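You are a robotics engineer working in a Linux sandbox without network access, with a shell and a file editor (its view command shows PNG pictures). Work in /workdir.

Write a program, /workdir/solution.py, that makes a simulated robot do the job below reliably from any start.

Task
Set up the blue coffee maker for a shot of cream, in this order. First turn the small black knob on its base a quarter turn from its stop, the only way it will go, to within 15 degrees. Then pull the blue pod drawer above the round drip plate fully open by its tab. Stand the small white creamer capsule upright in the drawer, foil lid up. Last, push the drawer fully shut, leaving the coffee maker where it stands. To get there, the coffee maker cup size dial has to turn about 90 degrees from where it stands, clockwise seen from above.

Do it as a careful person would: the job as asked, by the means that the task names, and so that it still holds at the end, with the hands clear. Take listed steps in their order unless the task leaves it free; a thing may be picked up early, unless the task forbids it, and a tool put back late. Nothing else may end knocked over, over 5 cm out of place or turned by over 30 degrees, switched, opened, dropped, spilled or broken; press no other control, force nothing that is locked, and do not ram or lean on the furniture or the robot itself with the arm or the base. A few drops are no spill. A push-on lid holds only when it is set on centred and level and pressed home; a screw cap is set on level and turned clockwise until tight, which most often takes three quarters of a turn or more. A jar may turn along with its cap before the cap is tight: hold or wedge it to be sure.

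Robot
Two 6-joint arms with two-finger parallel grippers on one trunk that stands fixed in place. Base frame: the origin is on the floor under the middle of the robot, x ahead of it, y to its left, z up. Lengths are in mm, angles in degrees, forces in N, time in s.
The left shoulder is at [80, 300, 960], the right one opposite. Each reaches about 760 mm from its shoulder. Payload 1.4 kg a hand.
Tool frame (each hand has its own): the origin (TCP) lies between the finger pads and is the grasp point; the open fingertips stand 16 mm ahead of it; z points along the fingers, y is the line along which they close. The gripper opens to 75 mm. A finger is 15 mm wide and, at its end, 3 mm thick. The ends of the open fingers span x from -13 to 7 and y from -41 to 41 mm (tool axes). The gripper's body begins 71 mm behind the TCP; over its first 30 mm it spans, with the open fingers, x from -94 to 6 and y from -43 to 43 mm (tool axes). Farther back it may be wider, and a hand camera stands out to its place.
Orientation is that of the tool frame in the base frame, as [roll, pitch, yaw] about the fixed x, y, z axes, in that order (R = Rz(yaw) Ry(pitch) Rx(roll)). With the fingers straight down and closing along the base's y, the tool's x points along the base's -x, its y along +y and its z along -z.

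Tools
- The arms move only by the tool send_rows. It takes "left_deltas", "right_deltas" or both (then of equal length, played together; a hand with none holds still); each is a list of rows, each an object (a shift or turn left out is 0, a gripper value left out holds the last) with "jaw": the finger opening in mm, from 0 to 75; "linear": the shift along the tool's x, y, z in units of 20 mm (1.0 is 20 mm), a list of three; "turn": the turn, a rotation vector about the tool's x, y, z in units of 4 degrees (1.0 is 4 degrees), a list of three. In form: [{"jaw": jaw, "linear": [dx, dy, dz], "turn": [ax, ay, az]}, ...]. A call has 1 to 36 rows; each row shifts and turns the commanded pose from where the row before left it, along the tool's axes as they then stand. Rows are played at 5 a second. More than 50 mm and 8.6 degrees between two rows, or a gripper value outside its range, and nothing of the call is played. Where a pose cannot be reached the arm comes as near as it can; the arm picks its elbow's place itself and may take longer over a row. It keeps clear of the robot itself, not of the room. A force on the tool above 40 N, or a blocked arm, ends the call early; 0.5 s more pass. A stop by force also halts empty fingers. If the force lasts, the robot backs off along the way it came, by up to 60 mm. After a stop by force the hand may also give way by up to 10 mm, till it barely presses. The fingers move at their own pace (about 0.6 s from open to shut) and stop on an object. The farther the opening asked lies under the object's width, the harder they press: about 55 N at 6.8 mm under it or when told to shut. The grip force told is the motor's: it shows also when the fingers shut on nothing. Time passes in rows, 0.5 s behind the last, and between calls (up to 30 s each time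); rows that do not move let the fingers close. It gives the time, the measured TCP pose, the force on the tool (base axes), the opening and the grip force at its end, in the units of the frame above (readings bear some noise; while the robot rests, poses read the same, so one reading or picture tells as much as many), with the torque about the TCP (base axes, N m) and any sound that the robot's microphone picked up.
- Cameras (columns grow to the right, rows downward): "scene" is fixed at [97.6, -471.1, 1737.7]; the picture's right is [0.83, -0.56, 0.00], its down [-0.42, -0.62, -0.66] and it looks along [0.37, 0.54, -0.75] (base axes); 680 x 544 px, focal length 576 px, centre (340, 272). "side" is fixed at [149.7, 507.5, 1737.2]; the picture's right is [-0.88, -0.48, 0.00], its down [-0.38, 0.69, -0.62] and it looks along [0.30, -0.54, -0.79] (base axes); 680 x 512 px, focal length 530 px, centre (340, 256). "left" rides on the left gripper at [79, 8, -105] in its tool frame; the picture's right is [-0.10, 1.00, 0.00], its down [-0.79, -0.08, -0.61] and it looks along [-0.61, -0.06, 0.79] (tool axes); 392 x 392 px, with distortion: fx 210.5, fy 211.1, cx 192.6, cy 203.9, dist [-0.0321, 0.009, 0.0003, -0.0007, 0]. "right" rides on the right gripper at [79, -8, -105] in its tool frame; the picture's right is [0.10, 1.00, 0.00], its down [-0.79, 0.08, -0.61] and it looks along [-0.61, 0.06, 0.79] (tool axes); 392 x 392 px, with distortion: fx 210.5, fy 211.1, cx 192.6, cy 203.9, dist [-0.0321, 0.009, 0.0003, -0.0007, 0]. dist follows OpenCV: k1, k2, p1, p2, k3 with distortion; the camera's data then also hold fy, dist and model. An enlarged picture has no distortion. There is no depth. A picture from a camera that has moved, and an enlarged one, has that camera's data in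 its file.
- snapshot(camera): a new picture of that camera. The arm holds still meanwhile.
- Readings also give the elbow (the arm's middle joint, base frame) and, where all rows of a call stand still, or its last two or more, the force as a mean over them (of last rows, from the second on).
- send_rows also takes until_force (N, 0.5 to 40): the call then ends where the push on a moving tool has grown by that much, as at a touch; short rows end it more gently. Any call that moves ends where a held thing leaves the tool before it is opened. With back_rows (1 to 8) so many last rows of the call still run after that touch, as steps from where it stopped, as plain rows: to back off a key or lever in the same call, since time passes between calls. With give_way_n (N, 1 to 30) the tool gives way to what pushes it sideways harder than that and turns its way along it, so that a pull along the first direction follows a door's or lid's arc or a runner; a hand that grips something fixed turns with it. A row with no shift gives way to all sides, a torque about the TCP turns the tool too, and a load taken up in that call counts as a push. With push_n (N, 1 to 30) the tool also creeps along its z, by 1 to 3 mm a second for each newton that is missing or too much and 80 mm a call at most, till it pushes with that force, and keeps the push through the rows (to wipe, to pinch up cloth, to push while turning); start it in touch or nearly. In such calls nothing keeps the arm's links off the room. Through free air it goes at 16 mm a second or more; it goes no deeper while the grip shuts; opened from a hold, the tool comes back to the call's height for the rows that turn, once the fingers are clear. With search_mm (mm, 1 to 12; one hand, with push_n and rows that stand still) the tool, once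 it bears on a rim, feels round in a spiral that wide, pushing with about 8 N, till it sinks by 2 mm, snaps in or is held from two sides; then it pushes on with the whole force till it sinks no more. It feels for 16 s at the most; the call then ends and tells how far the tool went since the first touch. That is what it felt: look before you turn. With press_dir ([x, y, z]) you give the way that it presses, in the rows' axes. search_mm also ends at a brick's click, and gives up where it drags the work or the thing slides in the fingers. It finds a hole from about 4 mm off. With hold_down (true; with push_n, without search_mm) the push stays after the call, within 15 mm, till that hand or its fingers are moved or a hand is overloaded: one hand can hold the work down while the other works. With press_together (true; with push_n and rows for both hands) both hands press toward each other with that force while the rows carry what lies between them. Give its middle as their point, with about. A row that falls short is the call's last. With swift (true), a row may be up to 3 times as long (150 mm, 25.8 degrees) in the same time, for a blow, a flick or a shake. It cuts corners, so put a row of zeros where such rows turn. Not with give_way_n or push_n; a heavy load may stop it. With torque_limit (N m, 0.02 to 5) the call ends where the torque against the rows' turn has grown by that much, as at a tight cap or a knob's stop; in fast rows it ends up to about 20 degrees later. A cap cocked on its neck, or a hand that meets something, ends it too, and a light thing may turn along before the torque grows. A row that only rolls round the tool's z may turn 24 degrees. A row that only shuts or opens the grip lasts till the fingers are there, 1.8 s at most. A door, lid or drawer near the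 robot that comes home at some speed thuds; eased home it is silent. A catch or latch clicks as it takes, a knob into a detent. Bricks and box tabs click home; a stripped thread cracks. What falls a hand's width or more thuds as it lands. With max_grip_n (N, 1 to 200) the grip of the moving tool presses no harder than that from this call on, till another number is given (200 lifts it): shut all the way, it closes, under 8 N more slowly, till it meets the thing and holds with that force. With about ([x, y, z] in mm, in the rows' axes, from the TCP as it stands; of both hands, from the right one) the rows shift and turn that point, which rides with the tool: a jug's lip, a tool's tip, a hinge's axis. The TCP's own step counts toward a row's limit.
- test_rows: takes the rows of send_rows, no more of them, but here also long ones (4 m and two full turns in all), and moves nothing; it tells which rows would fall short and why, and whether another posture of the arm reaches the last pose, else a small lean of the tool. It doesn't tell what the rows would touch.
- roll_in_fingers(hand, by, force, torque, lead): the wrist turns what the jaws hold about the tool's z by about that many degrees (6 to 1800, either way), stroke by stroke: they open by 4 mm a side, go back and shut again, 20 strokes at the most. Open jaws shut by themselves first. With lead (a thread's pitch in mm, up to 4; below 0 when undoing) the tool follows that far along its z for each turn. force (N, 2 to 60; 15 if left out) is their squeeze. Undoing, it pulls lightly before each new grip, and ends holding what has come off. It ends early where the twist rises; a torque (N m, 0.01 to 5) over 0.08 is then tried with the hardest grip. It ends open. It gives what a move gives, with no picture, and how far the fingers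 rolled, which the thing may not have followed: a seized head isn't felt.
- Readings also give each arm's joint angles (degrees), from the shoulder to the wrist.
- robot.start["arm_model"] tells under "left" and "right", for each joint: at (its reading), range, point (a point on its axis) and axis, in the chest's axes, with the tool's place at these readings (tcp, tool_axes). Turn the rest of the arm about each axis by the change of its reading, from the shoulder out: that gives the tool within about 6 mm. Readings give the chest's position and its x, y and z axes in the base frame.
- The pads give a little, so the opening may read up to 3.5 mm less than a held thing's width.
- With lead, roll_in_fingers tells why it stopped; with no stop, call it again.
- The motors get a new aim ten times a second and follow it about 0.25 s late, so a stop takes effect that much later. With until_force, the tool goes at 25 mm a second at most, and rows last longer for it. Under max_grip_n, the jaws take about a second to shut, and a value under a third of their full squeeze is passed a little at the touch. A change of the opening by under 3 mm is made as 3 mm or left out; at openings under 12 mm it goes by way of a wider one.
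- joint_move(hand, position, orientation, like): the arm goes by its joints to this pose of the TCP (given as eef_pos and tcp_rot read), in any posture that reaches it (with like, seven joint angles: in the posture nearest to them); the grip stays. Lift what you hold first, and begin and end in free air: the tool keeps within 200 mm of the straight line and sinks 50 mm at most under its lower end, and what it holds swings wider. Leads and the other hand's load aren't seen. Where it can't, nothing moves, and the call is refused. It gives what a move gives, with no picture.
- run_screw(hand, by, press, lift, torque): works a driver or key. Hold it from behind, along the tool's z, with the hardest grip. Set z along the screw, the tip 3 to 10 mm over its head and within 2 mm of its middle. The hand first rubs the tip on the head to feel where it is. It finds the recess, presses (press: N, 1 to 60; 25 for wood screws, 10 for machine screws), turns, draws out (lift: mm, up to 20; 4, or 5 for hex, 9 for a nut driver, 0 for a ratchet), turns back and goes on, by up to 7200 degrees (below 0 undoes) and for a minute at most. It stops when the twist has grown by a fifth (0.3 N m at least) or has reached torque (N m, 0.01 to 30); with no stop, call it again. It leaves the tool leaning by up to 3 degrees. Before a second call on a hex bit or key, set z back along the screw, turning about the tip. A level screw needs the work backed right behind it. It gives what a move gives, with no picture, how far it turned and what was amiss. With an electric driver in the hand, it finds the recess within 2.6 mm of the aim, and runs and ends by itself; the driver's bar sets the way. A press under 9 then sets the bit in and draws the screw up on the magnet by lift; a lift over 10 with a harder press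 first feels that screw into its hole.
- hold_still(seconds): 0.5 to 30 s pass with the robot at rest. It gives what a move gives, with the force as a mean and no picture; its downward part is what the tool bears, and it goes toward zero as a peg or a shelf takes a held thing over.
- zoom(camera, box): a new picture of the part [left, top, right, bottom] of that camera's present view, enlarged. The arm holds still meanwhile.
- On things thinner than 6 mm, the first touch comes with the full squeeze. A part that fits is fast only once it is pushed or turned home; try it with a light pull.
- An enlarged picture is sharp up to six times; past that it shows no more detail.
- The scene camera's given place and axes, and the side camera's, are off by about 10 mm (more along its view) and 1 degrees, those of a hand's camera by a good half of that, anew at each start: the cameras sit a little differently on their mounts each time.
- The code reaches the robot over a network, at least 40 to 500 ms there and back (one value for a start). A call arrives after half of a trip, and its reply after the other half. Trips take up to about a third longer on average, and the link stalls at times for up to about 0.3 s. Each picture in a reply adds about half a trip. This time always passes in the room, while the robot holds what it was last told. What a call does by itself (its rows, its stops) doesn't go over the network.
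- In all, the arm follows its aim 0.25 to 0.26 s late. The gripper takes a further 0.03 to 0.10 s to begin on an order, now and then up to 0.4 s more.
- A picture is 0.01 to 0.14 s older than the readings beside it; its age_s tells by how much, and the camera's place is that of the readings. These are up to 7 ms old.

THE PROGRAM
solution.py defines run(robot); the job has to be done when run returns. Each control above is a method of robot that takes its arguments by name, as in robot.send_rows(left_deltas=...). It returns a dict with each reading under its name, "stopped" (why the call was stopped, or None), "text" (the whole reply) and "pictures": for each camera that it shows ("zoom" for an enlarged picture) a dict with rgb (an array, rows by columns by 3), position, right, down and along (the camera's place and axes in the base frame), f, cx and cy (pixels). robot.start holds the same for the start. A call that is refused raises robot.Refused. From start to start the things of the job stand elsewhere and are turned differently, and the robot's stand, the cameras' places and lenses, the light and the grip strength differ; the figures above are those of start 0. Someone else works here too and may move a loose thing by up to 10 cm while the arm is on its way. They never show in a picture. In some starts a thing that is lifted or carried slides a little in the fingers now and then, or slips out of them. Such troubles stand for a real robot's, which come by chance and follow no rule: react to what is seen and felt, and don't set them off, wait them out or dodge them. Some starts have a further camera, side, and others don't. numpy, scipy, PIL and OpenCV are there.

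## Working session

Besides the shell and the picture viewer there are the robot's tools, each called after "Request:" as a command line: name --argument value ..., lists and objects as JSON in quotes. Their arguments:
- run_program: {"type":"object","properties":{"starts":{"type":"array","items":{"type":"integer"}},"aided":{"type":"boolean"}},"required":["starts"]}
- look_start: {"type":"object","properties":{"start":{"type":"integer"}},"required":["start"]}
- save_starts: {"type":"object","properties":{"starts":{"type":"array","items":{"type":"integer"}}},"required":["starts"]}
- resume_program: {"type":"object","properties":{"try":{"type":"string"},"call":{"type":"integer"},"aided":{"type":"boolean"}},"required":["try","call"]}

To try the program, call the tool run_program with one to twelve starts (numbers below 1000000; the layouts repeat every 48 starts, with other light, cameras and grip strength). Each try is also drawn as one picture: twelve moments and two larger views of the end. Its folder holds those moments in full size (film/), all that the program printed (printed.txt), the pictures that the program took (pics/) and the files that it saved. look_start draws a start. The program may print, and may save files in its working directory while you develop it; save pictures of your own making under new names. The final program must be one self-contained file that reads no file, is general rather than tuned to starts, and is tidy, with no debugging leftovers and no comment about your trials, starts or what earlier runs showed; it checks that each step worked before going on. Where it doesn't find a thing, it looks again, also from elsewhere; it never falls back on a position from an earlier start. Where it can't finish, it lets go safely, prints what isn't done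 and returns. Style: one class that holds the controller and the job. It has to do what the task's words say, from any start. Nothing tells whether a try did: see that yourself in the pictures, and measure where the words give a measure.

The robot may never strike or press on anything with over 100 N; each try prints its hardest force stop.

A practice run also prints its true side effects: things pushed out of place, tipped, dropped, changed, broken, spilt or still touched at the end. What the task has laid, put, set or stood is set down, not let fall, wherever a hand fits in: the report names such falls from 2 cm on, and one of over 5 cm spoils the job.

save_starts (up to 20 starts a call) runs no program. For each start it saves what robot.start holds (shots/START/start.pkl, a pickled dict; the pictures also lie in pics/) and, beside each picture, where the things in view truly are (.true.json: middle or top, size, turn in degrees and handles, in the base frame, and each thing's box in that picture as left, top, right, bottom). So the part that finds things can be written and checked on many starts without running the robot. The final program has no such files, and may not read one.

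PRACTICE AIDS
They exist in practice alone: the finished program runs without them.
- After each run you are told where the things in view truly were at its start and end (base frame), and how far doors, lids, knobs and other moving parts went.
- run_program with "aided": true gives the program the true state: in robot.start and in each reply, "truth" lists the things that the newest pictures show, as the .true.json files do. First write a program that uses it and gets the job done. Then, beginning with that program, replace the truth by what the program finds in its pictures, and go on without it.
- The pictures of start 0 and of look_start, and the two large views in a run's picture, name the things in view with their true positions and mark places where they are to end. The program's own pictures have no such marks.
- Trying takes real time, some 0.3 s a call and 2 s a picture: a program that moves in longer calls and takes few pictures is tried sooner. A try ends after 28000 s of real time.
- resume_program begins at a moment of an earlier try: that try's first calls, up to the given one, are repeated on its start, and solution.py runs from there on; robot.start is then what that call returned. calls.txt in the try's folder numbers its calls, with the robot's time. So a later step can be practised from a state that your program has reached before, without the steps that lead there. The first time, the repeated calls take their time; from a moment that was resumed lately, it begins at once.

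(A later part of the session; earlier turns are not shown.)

```bash
cd /workdir && cat src/b_vision.py
```

```text
# ---------------------------------------------------------------- pictures

BLUE_STEP = np.array([-1.0, 0.0, 1.0])
DARK_STEP = np.full(3, -1 / 6)


def camera_of(picture):
    """Pose of a picture's camera as it is given, in the base frame."""
    left, _, right = np.linalg.svd(np.array([picture["right"], picture["down"], picture["along"]], float).T)
    return pose_of(picture["position"], left @ right)


def view_of(picture):
    rgb = cv2.GaussianBlur(picture["rgb"].astype(np.float32), (0, 0), 0.8)
    return SimpleNamespace(f=picture["f"], centre=np.array([picture["cx"], picture["cy"]]), rgb=rgb,
                           logs=np.log(rgb + 12), size=np.array(rgb.shape[1::-1]),
                           hidden=np.zeros(rgb.shape[:2], np.uint8))


def project(view, camera, points):
    local = (points - camera[:3, 3]) @ camera[:3, :3]
    return view.centre + view.f * local[..., :2] / np.maximum(local[..., 2:], 1)


def rays(view, camera, pixels):
    return np.c_[(pixels - view.centre) / view.f, np.ones(len(pixels))] @ camera[:3, :3].T


def sample(image, pixels):
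    return cv2.remap(image, pixels.astype(np.float32), None, cv2.INTER_LINEAR, borderMode=cv2.BORDER_REPLICATE)


def in_sight(view, pixels, border=6):
    inside = ((pixels > border) & (pixels < view.size - 1 - border)).all(-1)
    index = np.clip(np.round(pixels).astype(int), 0, view.size - 1)
    return inside & (view.hidden[index[..., 1], index[..., 0]] == 0)


def hide(view, camera, points, margin):
    """Marks the part of a view that a convex body covers as telling nothing."""
    hull = cv2.convexHull(project(view, camera, points).astype(np.int32))
    cv2.fillConvexPoly(view.hidden, hull, 1)
    cv2.polylines(view.hidden, [hull], True, 1, int(2 * margin) + 1)


def first_hit(parts, view, camera, pixels):
    """Index of the solid that each pixel shows, or -1."""
    directions = rays(view, camera, pixels)
    depth, index = np.full(len(pixels), np.inf), np.full(len(pixels), -1)
    for number, part in enumerate(parts):
        corners = project(view, camera, part.corners)
        near = np.flatnonzero(((pixels >= corners.min(0)) & (pixels <= corners.max(0))).all(1))
        slope = directions[near] @ part.planes[:, :3].T
        meets = -(part.planes[:, :3] @ camera[:3, 3] + part.planes[:, 3]) / np.where(slope == 0, 1e-9, slope)
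        enters, leaves = np.where(slope < 0, meets, 0).max(1), np.where(slope >= 0, meets, np.inf).min(1)
        hit = (enters < leaves) & (enters < depth[near])
        depth[near[hit]], index[near[hit]] = enters[hit], number
    return index


def contours(parts, view, camera, drawn=None, gap=5):
    """Visible outlines of solids: points, outward picture normals, and the materials inside and outside."""
    found = []
    for number in range(len(parts)) if drawn is None else drawn:
        corners = parts[number].corners
        pixels = project(view, camera, corners)
        start = cv2.convexHull(pixels.astype(np.float32), returnPoints=False)[:, 0]
        end = np.roll(start, -1)
        sides = pixels[end] - pixels[start]
        lengths = np.linalg.norm(sides, axis=1) + 1e-9
        run = np.r_[0, np.cumsum(lengths)]
        at = np.linspace(0, run[-1], int(np.clip(run[-1] / gap, 24, 600)), endpoint=False)
        side = np.searchsorted(run, at, "right") - 1
        normals = sides[side, ::-1] * [1, -1] / lengths[side, None]
        normals *= np.sign(np.sum(normals * (pixels[start[side]] - pixels[start].mean(0)), 1))[:, None]
        first, last, share = corners[start[side]], corners[end[side]], (at - run[side]) / lengths[side]
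        depths = [np.maximum((points - camera[:3, 3]) @ camera[:3, 2], 1) for points in (first, last)]
        share = share * depths[0] / (share * depths[0] + (1 - share) * depths[1])
        found.append(np.c_[first + share[:, None] * (last - first), normals, np.full(len(at), number)])
    found = np.vstack(found)
    points, normals, numbers = found[:, :3], found[:, 3:5], found[:, 5]
    pixels = project(view, camera, points)
    hits = first_hit(parts, view, camera, np.vstack([pixels + k * normals for k in (-0.3, 0.7, -2.5, 2.5)]))
    hits = hits.reshape(4, -1)
    inner, outer, deep, wide = np.array([part.material for part in parts] + [AIR])[hits]
    keep = (hits[0] == numbers) & (inner == deep) & (outer == wide) & (inner != outer)
    return points[keep], normals[keep], inner[keep], outer[keep]


def blue_edges(parts, drawn=None):
    """Edge model of where blue parts meet anything else. Its normals point away from the blue."""
    def outline(view, camera):
        points, normals, inner, outer = contours(parts, view, camera, drawn)
        keep = (inner == BLUE) | (outer == BLUE)
        return points[keep], (normals * np.where(inner == BLUE, 1, -1)[:, None])[keep]
    return SimpleNamespace(outline=outline, step=BLUE_STEP, gain=1, pivot=MIDDLE)


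def capsule_edges(drawn=None, gain=2.2):
    """Edge model of the capsule, on a ground of any colour."""
    def outline(view, camera):
        points, normals, _, outer = contours(CAPSULE, view, camera, drawn, gap=4)
        return points[outer == AIR], normals[outer == AIR]
    return SimpleNamespace(outline=outline, step=None, gain=gain, pivot=np.array([0, 0, CAPSULE_HEIGHT]))


def finger_edges(width):
    """Edge model of the dark fingers in their own hand's camera."""
    def outline(view, camera):
        points, normals = [], []
        for side, line in zip((1, -1), on_both_fingers(FINGER_OUTLINE, width)):
            for first, last, count in zip(line, line[1:], (14, 10, 3, 5, 20)):
                along = np.diff(project(view, camera, np.array([first, last])), axis=0)[0]
                points.append(first + (np.arange(count)[:, None] + 0.5) / count * (last - first))
                normals.append(np.tile(side * along[::-1] * [-1, 1] / np.linalg.norm(along), (count, 1)))
        return np.vstack(points), np.vstack(normals)
    return SimpleNamespace(outline=outline, step=DARK_STEP, gain=1, pivot=np.array([79.0, 0, -105]))


def find_edges(view, model, camera, reach):
    """Looks along each outline normal for the edge: points, normals, offsets in pixels and strengths from 0 to 1."""
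    points, normals = model.outline(view, camera)
    pixels = project(view, camera, points)
    seen = in_sight(view, pixels)
    points, normals, pixels = points[seen], normals[seen], pixels[seen]
    if not len(points):
        return points, normals, np.zeros(0), np.zeros(0)
    offsets = np.arange(-reach - 3, reach + 4)
    probes = pixels[:, None] + offsets[:, None] * normals[:, None]
    across = (normals[:, ::-1] * [1, -1])[:, None]
    logs, rgb = (sum(sample(image, probes + k * across) for k in (-1, 0, 1)) / 3 for image in (view.logs, view.rgb))
    middle = np.arange(3, len(offsets) - 3)
    steps = sum(logs[:, middle - k] - logs[:, middle + k] for k in (1, 2, 3)) / 3
    steps = model.gain * (np.abs(steps).max(2) if model.step is None else steps @ model.step)
    best = np.argmax(np.minimum(steps, 0.25 + 0.2 * steps) * (1 - 0.3 * (offsets[middle] / reach) ** 2), 1)
    rows = np.arange(len(points))
    profile = rgb[rows[:, None], middle[best, None] + np.arange(-3, 4)]
    profile -= profile[:, -1:]
    inside = np.einsum("ijk,ik->ij", profile, profile[:, 0]) / (np.sum(profile[:, 0] ** 2, 1, keepdims=True) + 1e-6)
    return (points, normals, offsets[middle[best]] + np.clip(inside, 0, 1).sum(1) - 3.5,
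            np.clip((steps[rows, best] - 0.04) / 0.12, 0, 1))


def sensitivity(view, camera, points, normals, pivot):
    """Pixels along the normals for each mm and degree that the model moves about its pivot."""
    local = (points - camera[:3, 3]) @ camera[:3, :3]
    depth = np.maximum(local[:, 2:], 1)
    pull = np.c_[normals, -np.sum(normals * local[:, :2] / depth, 1)] * view.f / depth @ camera[:3, :3].T
    return np.c_[pull, np.radians(np.cross(points - pivot, pull))]


def displaced(camera, motion, pivot):
    """The camera in the frame of a model that has made a motion (shift, rotation vector) about its pivot."""
    rotation = spin(motion[3:])
    return inverse(pose_of(pivot + motion[:3] - rotation @ pivot, rotation)) @ camera


def motion_between(camera, later, pivot):
    change = camera @ inverse(later)
    return np.r_[carried(change, pivot) - pivot, spin_of(change[:3, :3])]


def edge_field(view, step, blur, gain=1):
    """Direction of the colour step at each pixel, with a length near 1 on clear edges."""
    logs = cv2.GaussianBlur(view.logs, (0, 0), blur)
    slopes = np.stack([cv2.Sobel(logs, -1, 1, 0), cv2.Sobel(logs, -1, 0, 1)], -1) * blur / 8
    if step is None:
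        strongest = np.argmax(np.sum(slopes ** 2, -1), -1)[..., None, None]
        field = np.take_along_axis(slopes, strongest, 2)[:, :, 0]
    else:
        field = -np.einsum("ijkl,k->ijl", slopes, step)
    field /= np.linalg.norm(field, axis=2, keepdims=True) + 0.03 / gain
    field[view.hidden > 0] = 0
    field[[0, -1]] = field[:, [0, -1]] = 0
    return field


def match(view, model, camera, reach, scales, rolls=(0,), blur=3):
    """Best shifted, scaled and rolled copy of the outline: its score, points and pixels."""
    points, normals = model.outline(view, camera)
    every = len(points) // 250 + 1
    points, normals = points[::every], normals[::every]
    if len(points) < 8:
        return 0.0, points, None
    pixels, field = project(view, camera, points), edge_field(view, model.step, blur, model.gain)
    axis = np.arange(-(reach // blur), reach // blur + 1) * blur
    shifts = np.array(list(itertools.product(axis, axis)))
    best = (-np.inf,)
    for scale, roll in itertools.product(scales, rolls):
        turn = spin([0, 0, roll])[:2, :2].T
        copies = pixels.mean(0) + scale * (pixels - pixels.mean(0)) @ turn + shifts[:, None]
        index = np.clip(np.round(copies).astype(int), 0, view.size - 1)
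        agreement = np.einsum("ijk,jk->ij", field[index[..., 1], index[..., 0]], normals @ turn)
        scores = (np.abs(agreement) if model.step is None else agreement).mean(1)
        if scores.max() > best[0]:
            best = scores.max(), points, copies[np.argmax(scores)]
    return best


def align(view, model, prior, stiffness, points, pixels):
    """The camera near the prior one that shows the points at the pixels."""
    camera = prior
    for _ in range(4):
        slopes = np.vstack([sensitivity(view, camera, points, np.tile(axis, (len(points), 1)), model.pivot)
                            for axis in np.eye(2)])
        misses = (pixels - project(view, camera, points)).T.ravel()
        weight = 0.3 / len(points)
        pull = weight * slopes.T @ misses - stiffness @ motion_between(prior, camera, model.pivot)
        camera = displaced(camera, np.linalg.solve(weight * slopes.T @ slopes + stiffness, pull), model.pivot)
    return camera


def refine(view, model, camera, prior, stiffness):
    """Draws the outline onto the picture's edges. The quality is the share of it that ends on a clear edge."""
    result = SimpleNamespace(camera=camera, quality=0.0, count=0, information=np.zeros((6, 6)))
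    for reach in (10, 7, 5, 4, 3, 3):
        points, normals, offsets, strengths = find_edges(view, model, camera, reach)
        if len(points) < 12:
            return SimpleNamespace(camera=camera, quality=0.0, count=0, information=np.zeros((6, 6)))
        slopes = sensitivity(view, camera, points, normals, model.pivot)
        drift, motion = motion_between(prior, camera, model.pivot), np.zeros(6)
        for spread in np.maximum(reach / np.array([1, 2, 3, 4, 4]), 1.3):
            weights = 0.15 * strengths / (1 + ((offsets - slopes @ motion) / spread) ** 2) ** 2
            information = slopes.T @ (slopes * weights[:, None])
            motion = np.linalg.solve(information + stiffness, slopes.T @ (weights * offsets) - stiffness @ drift)
        camera = displaced(camera, motion, model.pivot)
        quality = np.mean(strengths * (np.abs(offsets - slopes @ motion) < 1.6))
        result = SimpleNamespace(camera=camera, quality=quality, count=len(points), information=information)
    return result


def fit(view, model, prior, covariance, reach, scales=(0.94, 1, 1.06), rolls=(0,)):
    """Fits an edge model both from the prior camera and from the best match within reach; gives the better fit."""
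    stiffness = np.linalg.inv(covariance)
    starts = [prior]
    _, points, pixels = match(view, model, prior, int(reach), scales, rolls)
    if pixels is not None:
        starts.append(align(view, model, prior, stiffness, points, pixels))
    return max((refine(view, model, start, prior, stiffness) for start in starts), key=lambda found: found.quality)


def spread(*deviations):
    return np.diag(np.square(np.array(deviations, float)))


def search_machine(view, camera, opened):
    """Looks for the coffee maker among the blue patches of a whole picture: the camera in its frame, or None."""
    blueness = cv2.GaussianBlur(view.logs @ BLUE_STEP, (0, 0), 2)
    mask = cv2.morphologyEx(np.uint8(blueness > np.median(blueness) + 0.22), cv2.MORPH_OPEN, np.ones((5, 5)))
    _, _, stats, centres = cv2.connectedComponentsWithStats(mask)
    model, loose = blue_edges(machine_parts(opened)), np.linalg.inv(spread(300, 300, 300, 1, 1, 6))
    best = None
    for patch in 1 + np.argsort(-stats[1:, cv2.CC_STAT_AREA])[:4]:
        if stats[patch, cv2.CC_STAT_AREA] < 500:
            break
        depth = view.f * 165 / np.sqrt(stats[patch, cv2.CC_STAT_AREA])
        middle = camera[:3, 3] + depth * rays(view, camera, centres[patch][None])[0]
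        guesses = []
        for yaw in range(-72, 73, 12):
            turn = spin([0, 0, yaw])
            prior = inverse(pose_of(middle - turn @ [25, 0, 130], turn)) @ camera
            guesses.append((prior, *match(view, model, prior, 45, 1.07 ** np.arange(-5, 6))))
        for prior, _, points, pixels in sorted(guesses, key=lambda guess: -guess[1])[:3]:
            if pixels is not None:
                start = align(view, model, prior, loose, points, pixels)
                found = refine(view, model, start, start, loose)
                if best is None or found.quality > best.quality:
                    best = found
        if best is not None and best.quality > 0.5:
            break
    return best.camera if best is not None and best.quality > 0.35 else None


def flattened(view, camera, middle, half, pitch):
    """A level square about a point as seen from above: its colours, which of them are seen, and their places."""
    axis = np.arange(-half, half + pitch / 2, pitch)
    places = np.asarray(middle, float) + np.stack([*np.meshgrid(axis, axis), np.zeros((len(axis),) * 2)], -1)
    pixels = project(view, camera, places)
    return sample(view.rgb, pixels), in_sight(view, pixels, 1), places


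def pointer_angle(view, camera):
    """Heading of the white mark on the knob, or None where it is not clearly seen."""
    top = np.r_[KNOB[:2], KNOB_TOP]
    rgb, seen, places = flattened(view, camera, top, 16, 0.2)
    offsets, grey = places[..., :2] - top[:2], rgb.min(2)
    radius = np.linalg.norm(offsets, axis=2)
    thin = cv2.morphologyEx(grey, cv2.MORPH_TOPHAT, cv2.getStructuringElement(cv2.MORPH_ELLIPSE, (25, 25)))
    bright = np.percentile(thin[radius < 8], 97)
    if not seen[radius < 9].all() or bright < 0.6 * np.median(grey[radius < 7]) + 20:
        return None
    _, labels = cv2.connectedComponents(np.uint8((thin > bright / 2) & (radius < 9.5)))
    central = labels[(radius < 7) & (labels > 0)]
    if not len(central):
        return None
    mark = offsets[labels == np.bincount(central).argmax()]
    if not 6 < len(mark) * 0.04 < 35:
        return None
    variances, axes = np.linalg.eigh(np.cov(mark.T))
    middle, axis = mark.mean(0), axes[:, 1] * np.sign(axes[:, 1] @ mark.mean(0))
    if variances[1] < 2.5 * variances[0] or axis @ middle < 0.8 * np.hypot(*middle):
        return None
    return np.degrees(np.arctan2(axis[1], axis[0]))


def drawer_opening(view, camera):
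    """How far the drawer's front stands out, or None where it is not clearly seen."""
    stiffness, best = np.linalg.inv(spread(8, 1.5, 1.5, 0.3, 0.3, 0.3)), (0, 0, None)
    for opened in np.linspace(0, TRAVEL, 13):
        model = blue_edges(machine_parts(opened), DRAWER_FRONT)
        found = refine(view, model, camera, camera, stiffness)
        if found.quality * found.count > best[0] * best[1]:
            best = found.quality, found.count, opened - motion_between(camera, found.camera, TAB - [opened, 0, 0])[0]
    return best[2] if best[0] > 0.45 else None


def disc_candidates(view, camera, middle, half, count):
    """Places in a level square where a bright disc of the capsule lid's size may lie, the likeliest first."""
    pitch = 1.5
    rgb, seen, places = flattened(view, camera, middle, half + 25, pitch)
    flat = SimpleNamespace(logs=np.log(rgb + 12), hidden=np.uint8(~seen))
    field, grey = edge_field(flat, None, 1), rgb.mean(2)
    rim, face = np.zeros(grey.shape), []
    for heading in range(0, 360, 15):
        outward = level(heading)[:2]
        at_rim, within = (tuple(-np.round(outward[::-1] * radius / pitch).astype(int)) for radius in (19, 14.5))
        rim += np.abs(np.roll(field @ outward, at_rim, (0, 1))) / 24
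        face.append(np.roll(grey, within, (0, 1)))
    score = rim * np.clip(np.percentile(face, 25, axis=0) / np.percentile(view.rgb, 95) / 0.65, 0, 1) ** 2
    score[np.abs(places - middle).max(2) > half] = 0
    peaks = (score == maximum_filter(score, 15)) & (score > 0.3)
    return places[peaks][np.argsort(-score[peaks])[:count]]


def shows_print(view, camera):
    """Whether a capsule seen from above bears the dark print of its foil lid on an even, light ground."""
    rgb, _, places = flattened(view, camera, [0, 0, CAPSULE_HEIGHT], 18, 0.3)
    grey, radius = rgb.mean(2), np.linalg.norm(places[..., :2], axis=2)
    ground = np.percentile(grey[radius < 17], 70)
    dark = grey < 0.75 * ground
    return ground > 60 and 0.06 < dark[radius < 11].mean() < 0.7 and dark[(radius > 16) & (radius < 17.5)].mean() < 0.3
```

```bash
cd /workdir && sed -n 1,360p src/c_job.py
```

```text
# ---------------------------------------------------------------- the job

SIDES = {"left": 1, "right": -1}
WIDE = 75.0
PICK_WIDTH = 58.0
KNOB_PAD = (2.5, 0, 8)
TAB_PAD = (0, 0, 9)
FINGERTIP = (1.5, 0, 16)
CAPSULE_PAD = (1.5, 0, 9)
FAR_PAD = (2, 0, 13.5)
FLANGE = np.array([0, 0, CAPSULE_HEIGHT - 0.7])
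LID = np.array([0, 0, CAPSULE_HEIGHT])
HANDOVERS = [np.array([x, y, COUNTER]) for x, y in ((-120, -135), (-140, -135), (-140, -120), (-140, -105))]
AMPLE = 20.0
VANTAGES = {"left": [((-220, 90, 175), -25, 62), ((-195, 25, 150), -8, 60), ((-185, 75, 115), -35, 55),
                     ((-140, 20, 300), -10, 58)],
            "right": [((-235, -190, 160), 35, 60), ((-165, -180, 115), 40, 52), ((-250, -130, 110), 20, 58),
                      ((-200, -240, 140), 50, 60)]}


class CoffeeJob:
    """Controller of both arms and the steps of the job. What cannot be done raises RuntimeError."""

    def __init__(self, robot):
        start = robot.start
        self.robot, self.reading = robot, start
        self.lenses = {name: view_of(picture) for name, picture in start["pictures"].items()}
        self.arms = {}
        for hand in SIDES:
            chain, mount = chain_of(start, hand), inverse(read_pose(start, hand)) @ camera_of(start["pictures"][hand])
            self.arms[hand] = SimpleNamespace(
                chain=chain, aim=read_pose(start, hand), given=mount, mount=mount, calibrated=False, up=False,
                state=np.array([0, 0, 0, 0, 0, 1, -1, 2, 0, 0.0]), looked_from=chain.at, oriented=False,
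                covariance=spread(18, 18, 14, 1.5, 1.5, 1.5, 1.5, 2.5, 2.5, 2.5), load=None)
        self.fixed, self.anchors = {}, {}
        self.dial_stop = None
        self.turned = 0.0
        self.opened = 0.0
        self.urge = 0.0
        self.foot = None
        self.errand = None
        self.placed = False

    # ------------------------------------------------------------ where the arms are

    def machine(self, hand):
        """The coffee maker's pose in the base frame, as this arm has come to know it."""
        state = self.arms[hand].state
        return pose_of(state[:3], spin([0, 0, state[3]]))

    def joints(self, hand):
        """Joint readings, made to agree with the finer reading of the tool's pose."""
        angles = np.array(self.reading[hand + "_joint angles"], float)[MOVING]
        return solve(self.arms[hand].chain, read_pose(self.reading, hand), angles)[0]

    def tool(self, hand):
        arm = self.arms[hand]
        return inverse(self.machine(hand)) @ forward(arm.chain, self.joints(hand) + arm.state[4:])[0]

    def camera(self, name):
        return self.fixed[name] if name in self.fixed else self.tool(name) @ self.arms[name].mount

    def width(self, hand):
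        return self.reading[hand + "_width"]

    # ------------------------------------------------------------ planning

    def slack(self, hand, pose):
        """Degrees that the joints keep from their limits at a pose; below zero where it is out of reach."""
        arm = self.arms[hand]
        joints, miss = solve(arm.chain, self.machine(hand) @ pose, arm.chain.at)
        joints = joints - arm.state[4:]
        return min((joints - arm.chain.limits[:, 0]).min(), (arm.chain.limits[:, 1] - joints).min()) - miss

    def leaned(self, hand, pose):
        """The pose, leaned farther about its TCP as far as the arm needs to reach it."""
        for extra in range(0, 37, 3):
            trial = pose @ pose_of(rotation=spin([0, -extra, 0]))
            if self.slack(hand, trial) > 8:
                return trial
        return pose

    def room(self, hand, poses, width, parts, load=None):
        """Clearance of the hand from some solids and the counter at each pose; AMPLE or more is plenty."""
        points = hand_points(width, self.arms[hand].given)
        if load is not None:
            points = np.vstack([points, carried(load, CAPSULE_POINTS)])
        plenty = np.interp(np.linalg.norm(points, axis=1), [25, 120], [6, 16])
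        return np.array([AMPLE * (clearance(carried(pose, points), parts) / plenty).min() for pose in poses])

    def easiest(self, hand, poses, width, opened, around=((0, 0),)):
        """Of some poses the first that is well within reach and clear of things, or else the best one.

        Gives it with its merit. Clearance also counts for the pose drawn back and up by the pairs of `around`.
        """
        best, parts = SimpleNamespace(pose=poses[0], merit=-np.inf), machine_parts(opened, HOLLOW_DRAWER)
        for pose in poses:
            merit = self.slack(hand, pose)
            if merit > best.merit:
                merit = min(merit, *self.room(hand, [backed(pose, *step) for step in around], width, parts))
            if merit > best.merit:
                best = SimpleNamespace(pose=pose, merit=merit)
            if merit >= AMPLE:
                break
        return best

    def plan_pick(self, hand, foot, opened):
        outward = foot - carried(inverse(self.machine(hand)), self.arms[hand].chain.points[1])
        heading = np.degrees(np.arctan2(outward[1], outward[0]))
        for pad in (CAPSULE_PAD, FAR_PAD):
            poses = [tool_at(foot + FLANGE, heading + turn, lean, pad)
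                     for lean in (52, 54, 48, 56, 57, 58, 59, 60) for turn in (0, 10, -10, 20, -20, 35, -35)]
            plan = self.easiest(hand, poses, PICK_WIDTH, opened, ((0, 0), (10, 15), (20, 12), (55, 40), (90, 50)))
            if not -40 < plan.merit < 5:
                break
        plan.merit -= 8 * (pad == FAR_PAD)
        return plan

    def plan_place(self, hand):
        floor = TRAY_FLOOR - [TRAVEL, 0, 0]
        poses = [tool_at(floor + FLANGE + [0, 0, 0.2 * (lean - 55)], -SIDES[hand] * heading, lean, CAPSULE_PAD)
                 for lean in range(58, 80, 3) for heading in (4, 12, 20, 28)]
        return self.easiest(hand, poses, 46, TRAVEL, ((0, 0), (0, 25)))

    # ------------------------------------------------------------ moving

    def send(self, hand, aims, jaw=None, **options):
        """Commands poses in the base frame, one a row; tells whether the arm was not stopped."""
        arm, rows = self.arms[hand], []
        for goal in aims:
            for aim in between(arm.aim, goal, 45, 8):
                step, arm.aim = inverse(arm.aim) @ aim, aim
                rows.append({"linear": (step[:3, 3] / 20).tolist(), "turn": (spin_of(step[:3, :3]) / 4).tolist()})
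        if jaw is not None:
            rows[0]["jaw"] = float(jaw)
        for first in range(0, len(rows), 36):
            self.reading = self.robot.send_rows(**{hand + "_deltas": rows[first:first + 36]}, **options)
            if self.reading["stopped"]:
                arm.aim = read_pose(self.reading, hand)
                return False
        return True

    def follow(self, hand, poses, jaw=None):
        """Takes the tool through closely spaced poses. The command leads each joint by what friction holds it back."""
        arm, machine, joints = self.arms[hand], self.machine(hand), self.joints(hand)
        lead, aims = solve(arm.chain, arm.aim, joints)[0] - joints, []
        for pose in poses:
            goal = solve(arm.chain, machine @ pose, joints + arm.state[4:])[0] - arm.state[4:]
            lead = np.clip(lead + 5 * (goal - joints), np.clip(lead, -1.8 * FRICTION, -FRICTION),
                           np.clip(lead, FRICTION, 1.8 * FRICTION))
            joints = goal
            aims.append(forward(arm.chain, joints + lead)[0])
        if not self.send(hand, aims, jaw):
            raise RuntimeError(f"the {hand} arm was stopped: {self.reading['stopped']}")

    def move(self, hand, *targets, pace=20, jaw=None):
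        """Straight moves through the targets, by `pace` mm a row."""
        corners = [self.tool(hand), *targets]
        self.follow(hand, [pose for first, last in zip(corners, targets)
                           for pose in between(first, last, pace, pace / 4)], jaw)

    def grip(self, hand, jaw, force=200):
        """Lets the arm go slack where it is and moves the fingers; gives their opening."""
        here = read_pose(self.reading, hand)
        if jaw > self.width(hand):
            self.send(hand, [here])
        for _ in range(3):
            self.send(hand, [here] * 4, jaw, max_grip_n=force)
            if abs(self.width(hand) - jaw) < 3 or self.reading[hand + "_gripper_force"] > min(force / 2, 10):
                break
        return self.width(hand)

    def travel(self, hand, target, jaw=None):
        """Goes to a pose by the way that best keeps clear of the coffee maker, the capsule and the counter."""
        self.rise(hand)
        arm, width = self.arms[hand], max(self.width(hand), jaw or 0)
        parts = machine_parts(self.opened, HOLLOW_DRAWER)
        if arm.load is None and self.foot is not None:
            parts += [slid(part, self.foot) for part in CAPSULE]

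        def cost(first, last):
            poses = between(first, last, 18, 10)
            risk = np.exp(-np.maximum(self.room(hand, poses, width, parts, arm.load), -40) / 7).mean()
            return (np.linalg.norm(last[:3, 3] - first[:3, 3]) + len(poses)) * (1 + 100 * risk)

        if self.slack(hand, target) < -8 or self.room(hand, [target], width, parts, arm.load)[0] < -5:
            raise RuntimeError(f"the {hand} arm cannot get to where it is needed")
        corners = []
        for end in (self.tool(hand), target):
            asides = [self.leaned(hand, backed(end, back, up))
                      for back, up in ((0, 40), (0, 200), (60, 0), (50, 60), (130, 20))]
            corners.append([(end, 0)] + [(pose, cost(end, pose)) for pose in asides if self.slack(hand, pose) > 0])
        ways = [(out + cost(first, last) + back, first, last) for (first, out), (last, back) in itertools.product(*corners)]
        _, first, last = min(ways, key=lambda way: way[0])
        self.move(hand, first, last, target, pace=25 if arm.load is None else 15, jaw=jaw)

    def settle(self, hand, target, tolerance=1.5, tries=2):
        """Corrects the pose, which friction leaves a little off, until the tool is on target."""
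        for _ in range(tries):
            miss = inverse(self.tool(hand)) @ target
            if np.linalg.norm(miss[:3, 3]) < tolerance and np.linalg.norm(spin_of(miss[:3, :3])) < 1.5:
                return
            self.move(hand, target, pace=6)

    def reach(self, hand, target):
        """Moves in on a pose at the coffee maker from close by, looking on the way."""
        start = self.tool(hand)
        self.move(hand, shifted(target, 0.25 * (start - target)[:3, 3]), pace=8)
        self.look(hand)
        self.move(hand, target, pace=4)
        self.settle(hand, target)

    def stairs(self, hand):
        """Poses from the arm's place at the start, below the counter's top, to one above and before the counter."""
        arm, side = self.arms[hand], SIDES[hand]
        poses = (forward(arm.chain, arm.chain.at + arm.state[4:])[0], tool_at([330, 290 * side, 965], 0, 25),
                 tool_at([370, 280 * side, 1090], -10 * side, 55))
        return [inverse(self.machine(hand)) @ pose for pose in poses]

    def rise(self, hand):
        """Raises a parked arm, after parking the other one."""
        if not self.arms[hand].up:
            for other in SIDES:
                self.park(other)
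            self.move(hand, *self.stairs(hand)[1:], pace=25)
            self.arms[hand].up = True

    def park(self, hand):
        """Takes an arm back to where it started, clear of the work and of the fixed cameras' views."""
        if self.arms[hand].up:
            home, halfway, raised = self.stairs(hand)
            self.travel(hand, raised, WIDE)
            self.arms[hand].up = False
            self.move(hand, halfway, home, pace=25)

    # ------------------------------------------------------------ seeing

    def zoom(self, name, box):
        return view_of(self.robot.zoom(camera=name, box=[int(round(edge)) for edge in box])["pictures"]["zoom"])

    def masked(self, name, view):
        """The view with the camera's own hand and its load hidden."""
        if name in self.arms:
            arm = self.arms[name]
            bodies = on_both_fingers(FINGER_BULK, self.width(name)) + [PALM]
            for body in bodies + ([] if arm.load is None else [carried(arm.load, CAPSULE_POINTS)]):
                hide(view, arm.mount, body, view.f / 60)
        return view

    def overview(self, name):
        return self.masked(name, self.zoom(name, np.r_[0, 0, self.lenses[name].size]))

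    def close_up(self, name, point, half):
        """Enlarged view round a point from a fixed camera or a hand's; None where the point is out of its view."""
        camera, lens = self.camera(name), self.lenses[name]
        centre, depth = project(lens, camera, point), (point - camera[:3, 3]) @ camera[:3, 2]
        if depth < 40 or not in_sight(lens, centre):
            return None
        half = np.clip(half * lens.f / depth, lens.size[1] / 14, lens.size[1] / 2 - 1)
        centre = np.clip(centre, half, lens.size - half)
        return self.masked(name, self.zoom(name, np.r_[centre - half, centre + half]))

    def survey(self):
        """Places the fixed cameras anew in the coffee maker's frame. Where it has moved, tells the arms and says so."""
        for name, picture in self.robot.start["pictures"].items():
            if name not in SIDES and (name not in self.fixed or self.refit(name) is None):
                camera = search_machine(self.overview(name), camera_of(picture), self.opened)
                if camera is not None:
                    self.fixed[name] = camera
                    self.refit(name)
        shifts = [anchor @ inverse(self.fixed[name]) for name, anchor in self.anchors.items()]
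        shift = np.mean([[*pose[:2, 3], heading_of(pose)] for pose in shifts] or [np.zeros(3)], axis=0)
        moved = np.linalg.norm(shift * [1, 1, 2.5]) > 10
        if moved:
            for hand, arm in self.arms.items():
                arm.state[:4] = np.r_[carried(self.machine(hand), [*shift[:2], 0]), arm.state[3] + shift[2]]
                arm.covariance, arm.oriented = arm.covariance + spread(10, 10, 1, 2, *np.zeros(6)), False
        self.anchors = dict(self.fixed) if moved else {**self.fixed, **self.anchors}
        return moved

    def find_machine(self):
        """Gives both arms a first idea of where the coffee maker stands, from the fixed cameras or else a hand's."""
        self.survey()
        places = [camera_of(self.robot.start["pictures"][name]) @ inverse(self.fixed[name]) for name in self.fixed]
        for hand in SIDES:
            if not places:
                self.move(hand, *self.stairs(hand)[1:], pace=25)
                camera = search_machine(self.overview(hand), self.camera(hand), self.opened)
                places += [] if camera is None else [self.camera(hand) @ inverse(camera)]
                self.move(hand, *self.stairs(hand)[1::-1], pace=25)
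        if not places:
            raise RuntimeError("the coffee maker was not found")
        place = np.mean(places, axis=0)
        for arm in self.arms.values():
            arm.state[:4] = np.r_[place[:3, 3], heading_of(place)]

    def refit(self, name):
        """Places a fixed camera anew from an enlarged picture; gives that view, or None where the fit is poor."""
        view = self.close_up(name, np.array([-30.0, 0, 140]), 190)
        if view is None:
            return None
        found = fit(view, blue_edges(machine_parts(self.opened), FIXED_PARTS), self.fixed[name],
                    spread(12, 12, 8, 0.7, 0.7, 3), 30, scales=(0.98, 1, 1.02))
        if found.quality < 0.35:
            return None
        self.fixed[name] = found.camera
        return view

    def calibrate(self, hand):
        """Finds from the outline of the open fingers how the hand's camera truly sits."""
        arm = self.arms[hand]
        view = self.zoom(hand, (96, 122, 296, 322))
        found = fit(view, finger_edges(self.width(hand)), arm.given, spread(9, 9, 9, 0.5, 0.5, 0.5), 0.14 * view.f,
                    scales=(0.88, 0.94, 1, 1.06, 1.12))
        if found.quality > 0.5:
            arm.mount, arm.calibrated = found.camera, True

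    def look(self, hand):
        """Fits the coffee maker in the hand's camera and corrects the arm's model by it; tells whether it fitted."""
        arm, joints = self.arms[hand], self.joints(hand)
        drift = 0.1 + 0.02 * np.abs(joints - arm.looked_from)
        arm.covariance = arm.covariance + spread(0.7, 0.7, 0.5, 0.15, *drift)
        arm.looked_from = joints
        prior, state, slopes = self.camera(hand), arm.state, []
        for nudge in 0.1 * np.eye(len(state)):
            arm.state = state + nudge
            slopes.append(motion_between(prior, self.camera(hand), MIDDLE) / 0.1)
        arm.state, slopes = state, np.array(slopes).T
        expected = slopes @ arm.covariance @ slopes.T
        unsure = np.sqrt(np.trace(expected[:3, :3])) > 15
        found = fit(self.overview(hand), blue_edges(machine_parts(self.opened)), prior, expected, 48 if unsure else 15,
                    1.06 ** np.arange(-3, 4) if unsure else (0.97, 1, 1.03), (-5, 0, 5) if unsure else (0,))
        if found.quality < 0.35 or found.count < 40:
            return False
        gain = arm.covariance @ slopes.T @ np.linalg.inv(expected)
        for _ in range(3):
            arm.state = arm.state + gain @ motion_between(self.camera(hand), found.camera, MIDDLE)
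        left = np.linalg.inv(np.linalg.inv(expected) + found.information)
        arm.covariance = arm.covariance - gain @ (expected - left) @ gain.T
        return True

    def confirm(self, hand):
        """Looks before going close to the coffee maker; where it does not fit, makes sure that it has not moved."""
        if not self.look(hand) and self.survey():
            raise RuntimeError("the coffee maker has moved")

    def vantages(self, hand):
        """Takes the hand to one place after another from which its camera makes out the coffee maker."""
        for point, heading, lean in VANTAGES[hand]:
            pose = tool_at(point, heading, lean)
            self.travel(hand, self.leaned(hand, backed(pose, self.opened * (abs(point[1]) < 150), 0)), WIDE)
            if not self.arms[hand].calibrated:
                self.calibrate(hand)
            if self.arms[hand].calibrated and self.look(hand):
                yield hand

    def orient(self, hand):
        """Before an arm's first work, learns its camera's mount and its joints' errors from two views."""
        if not self.arms[hand].oriented:
```

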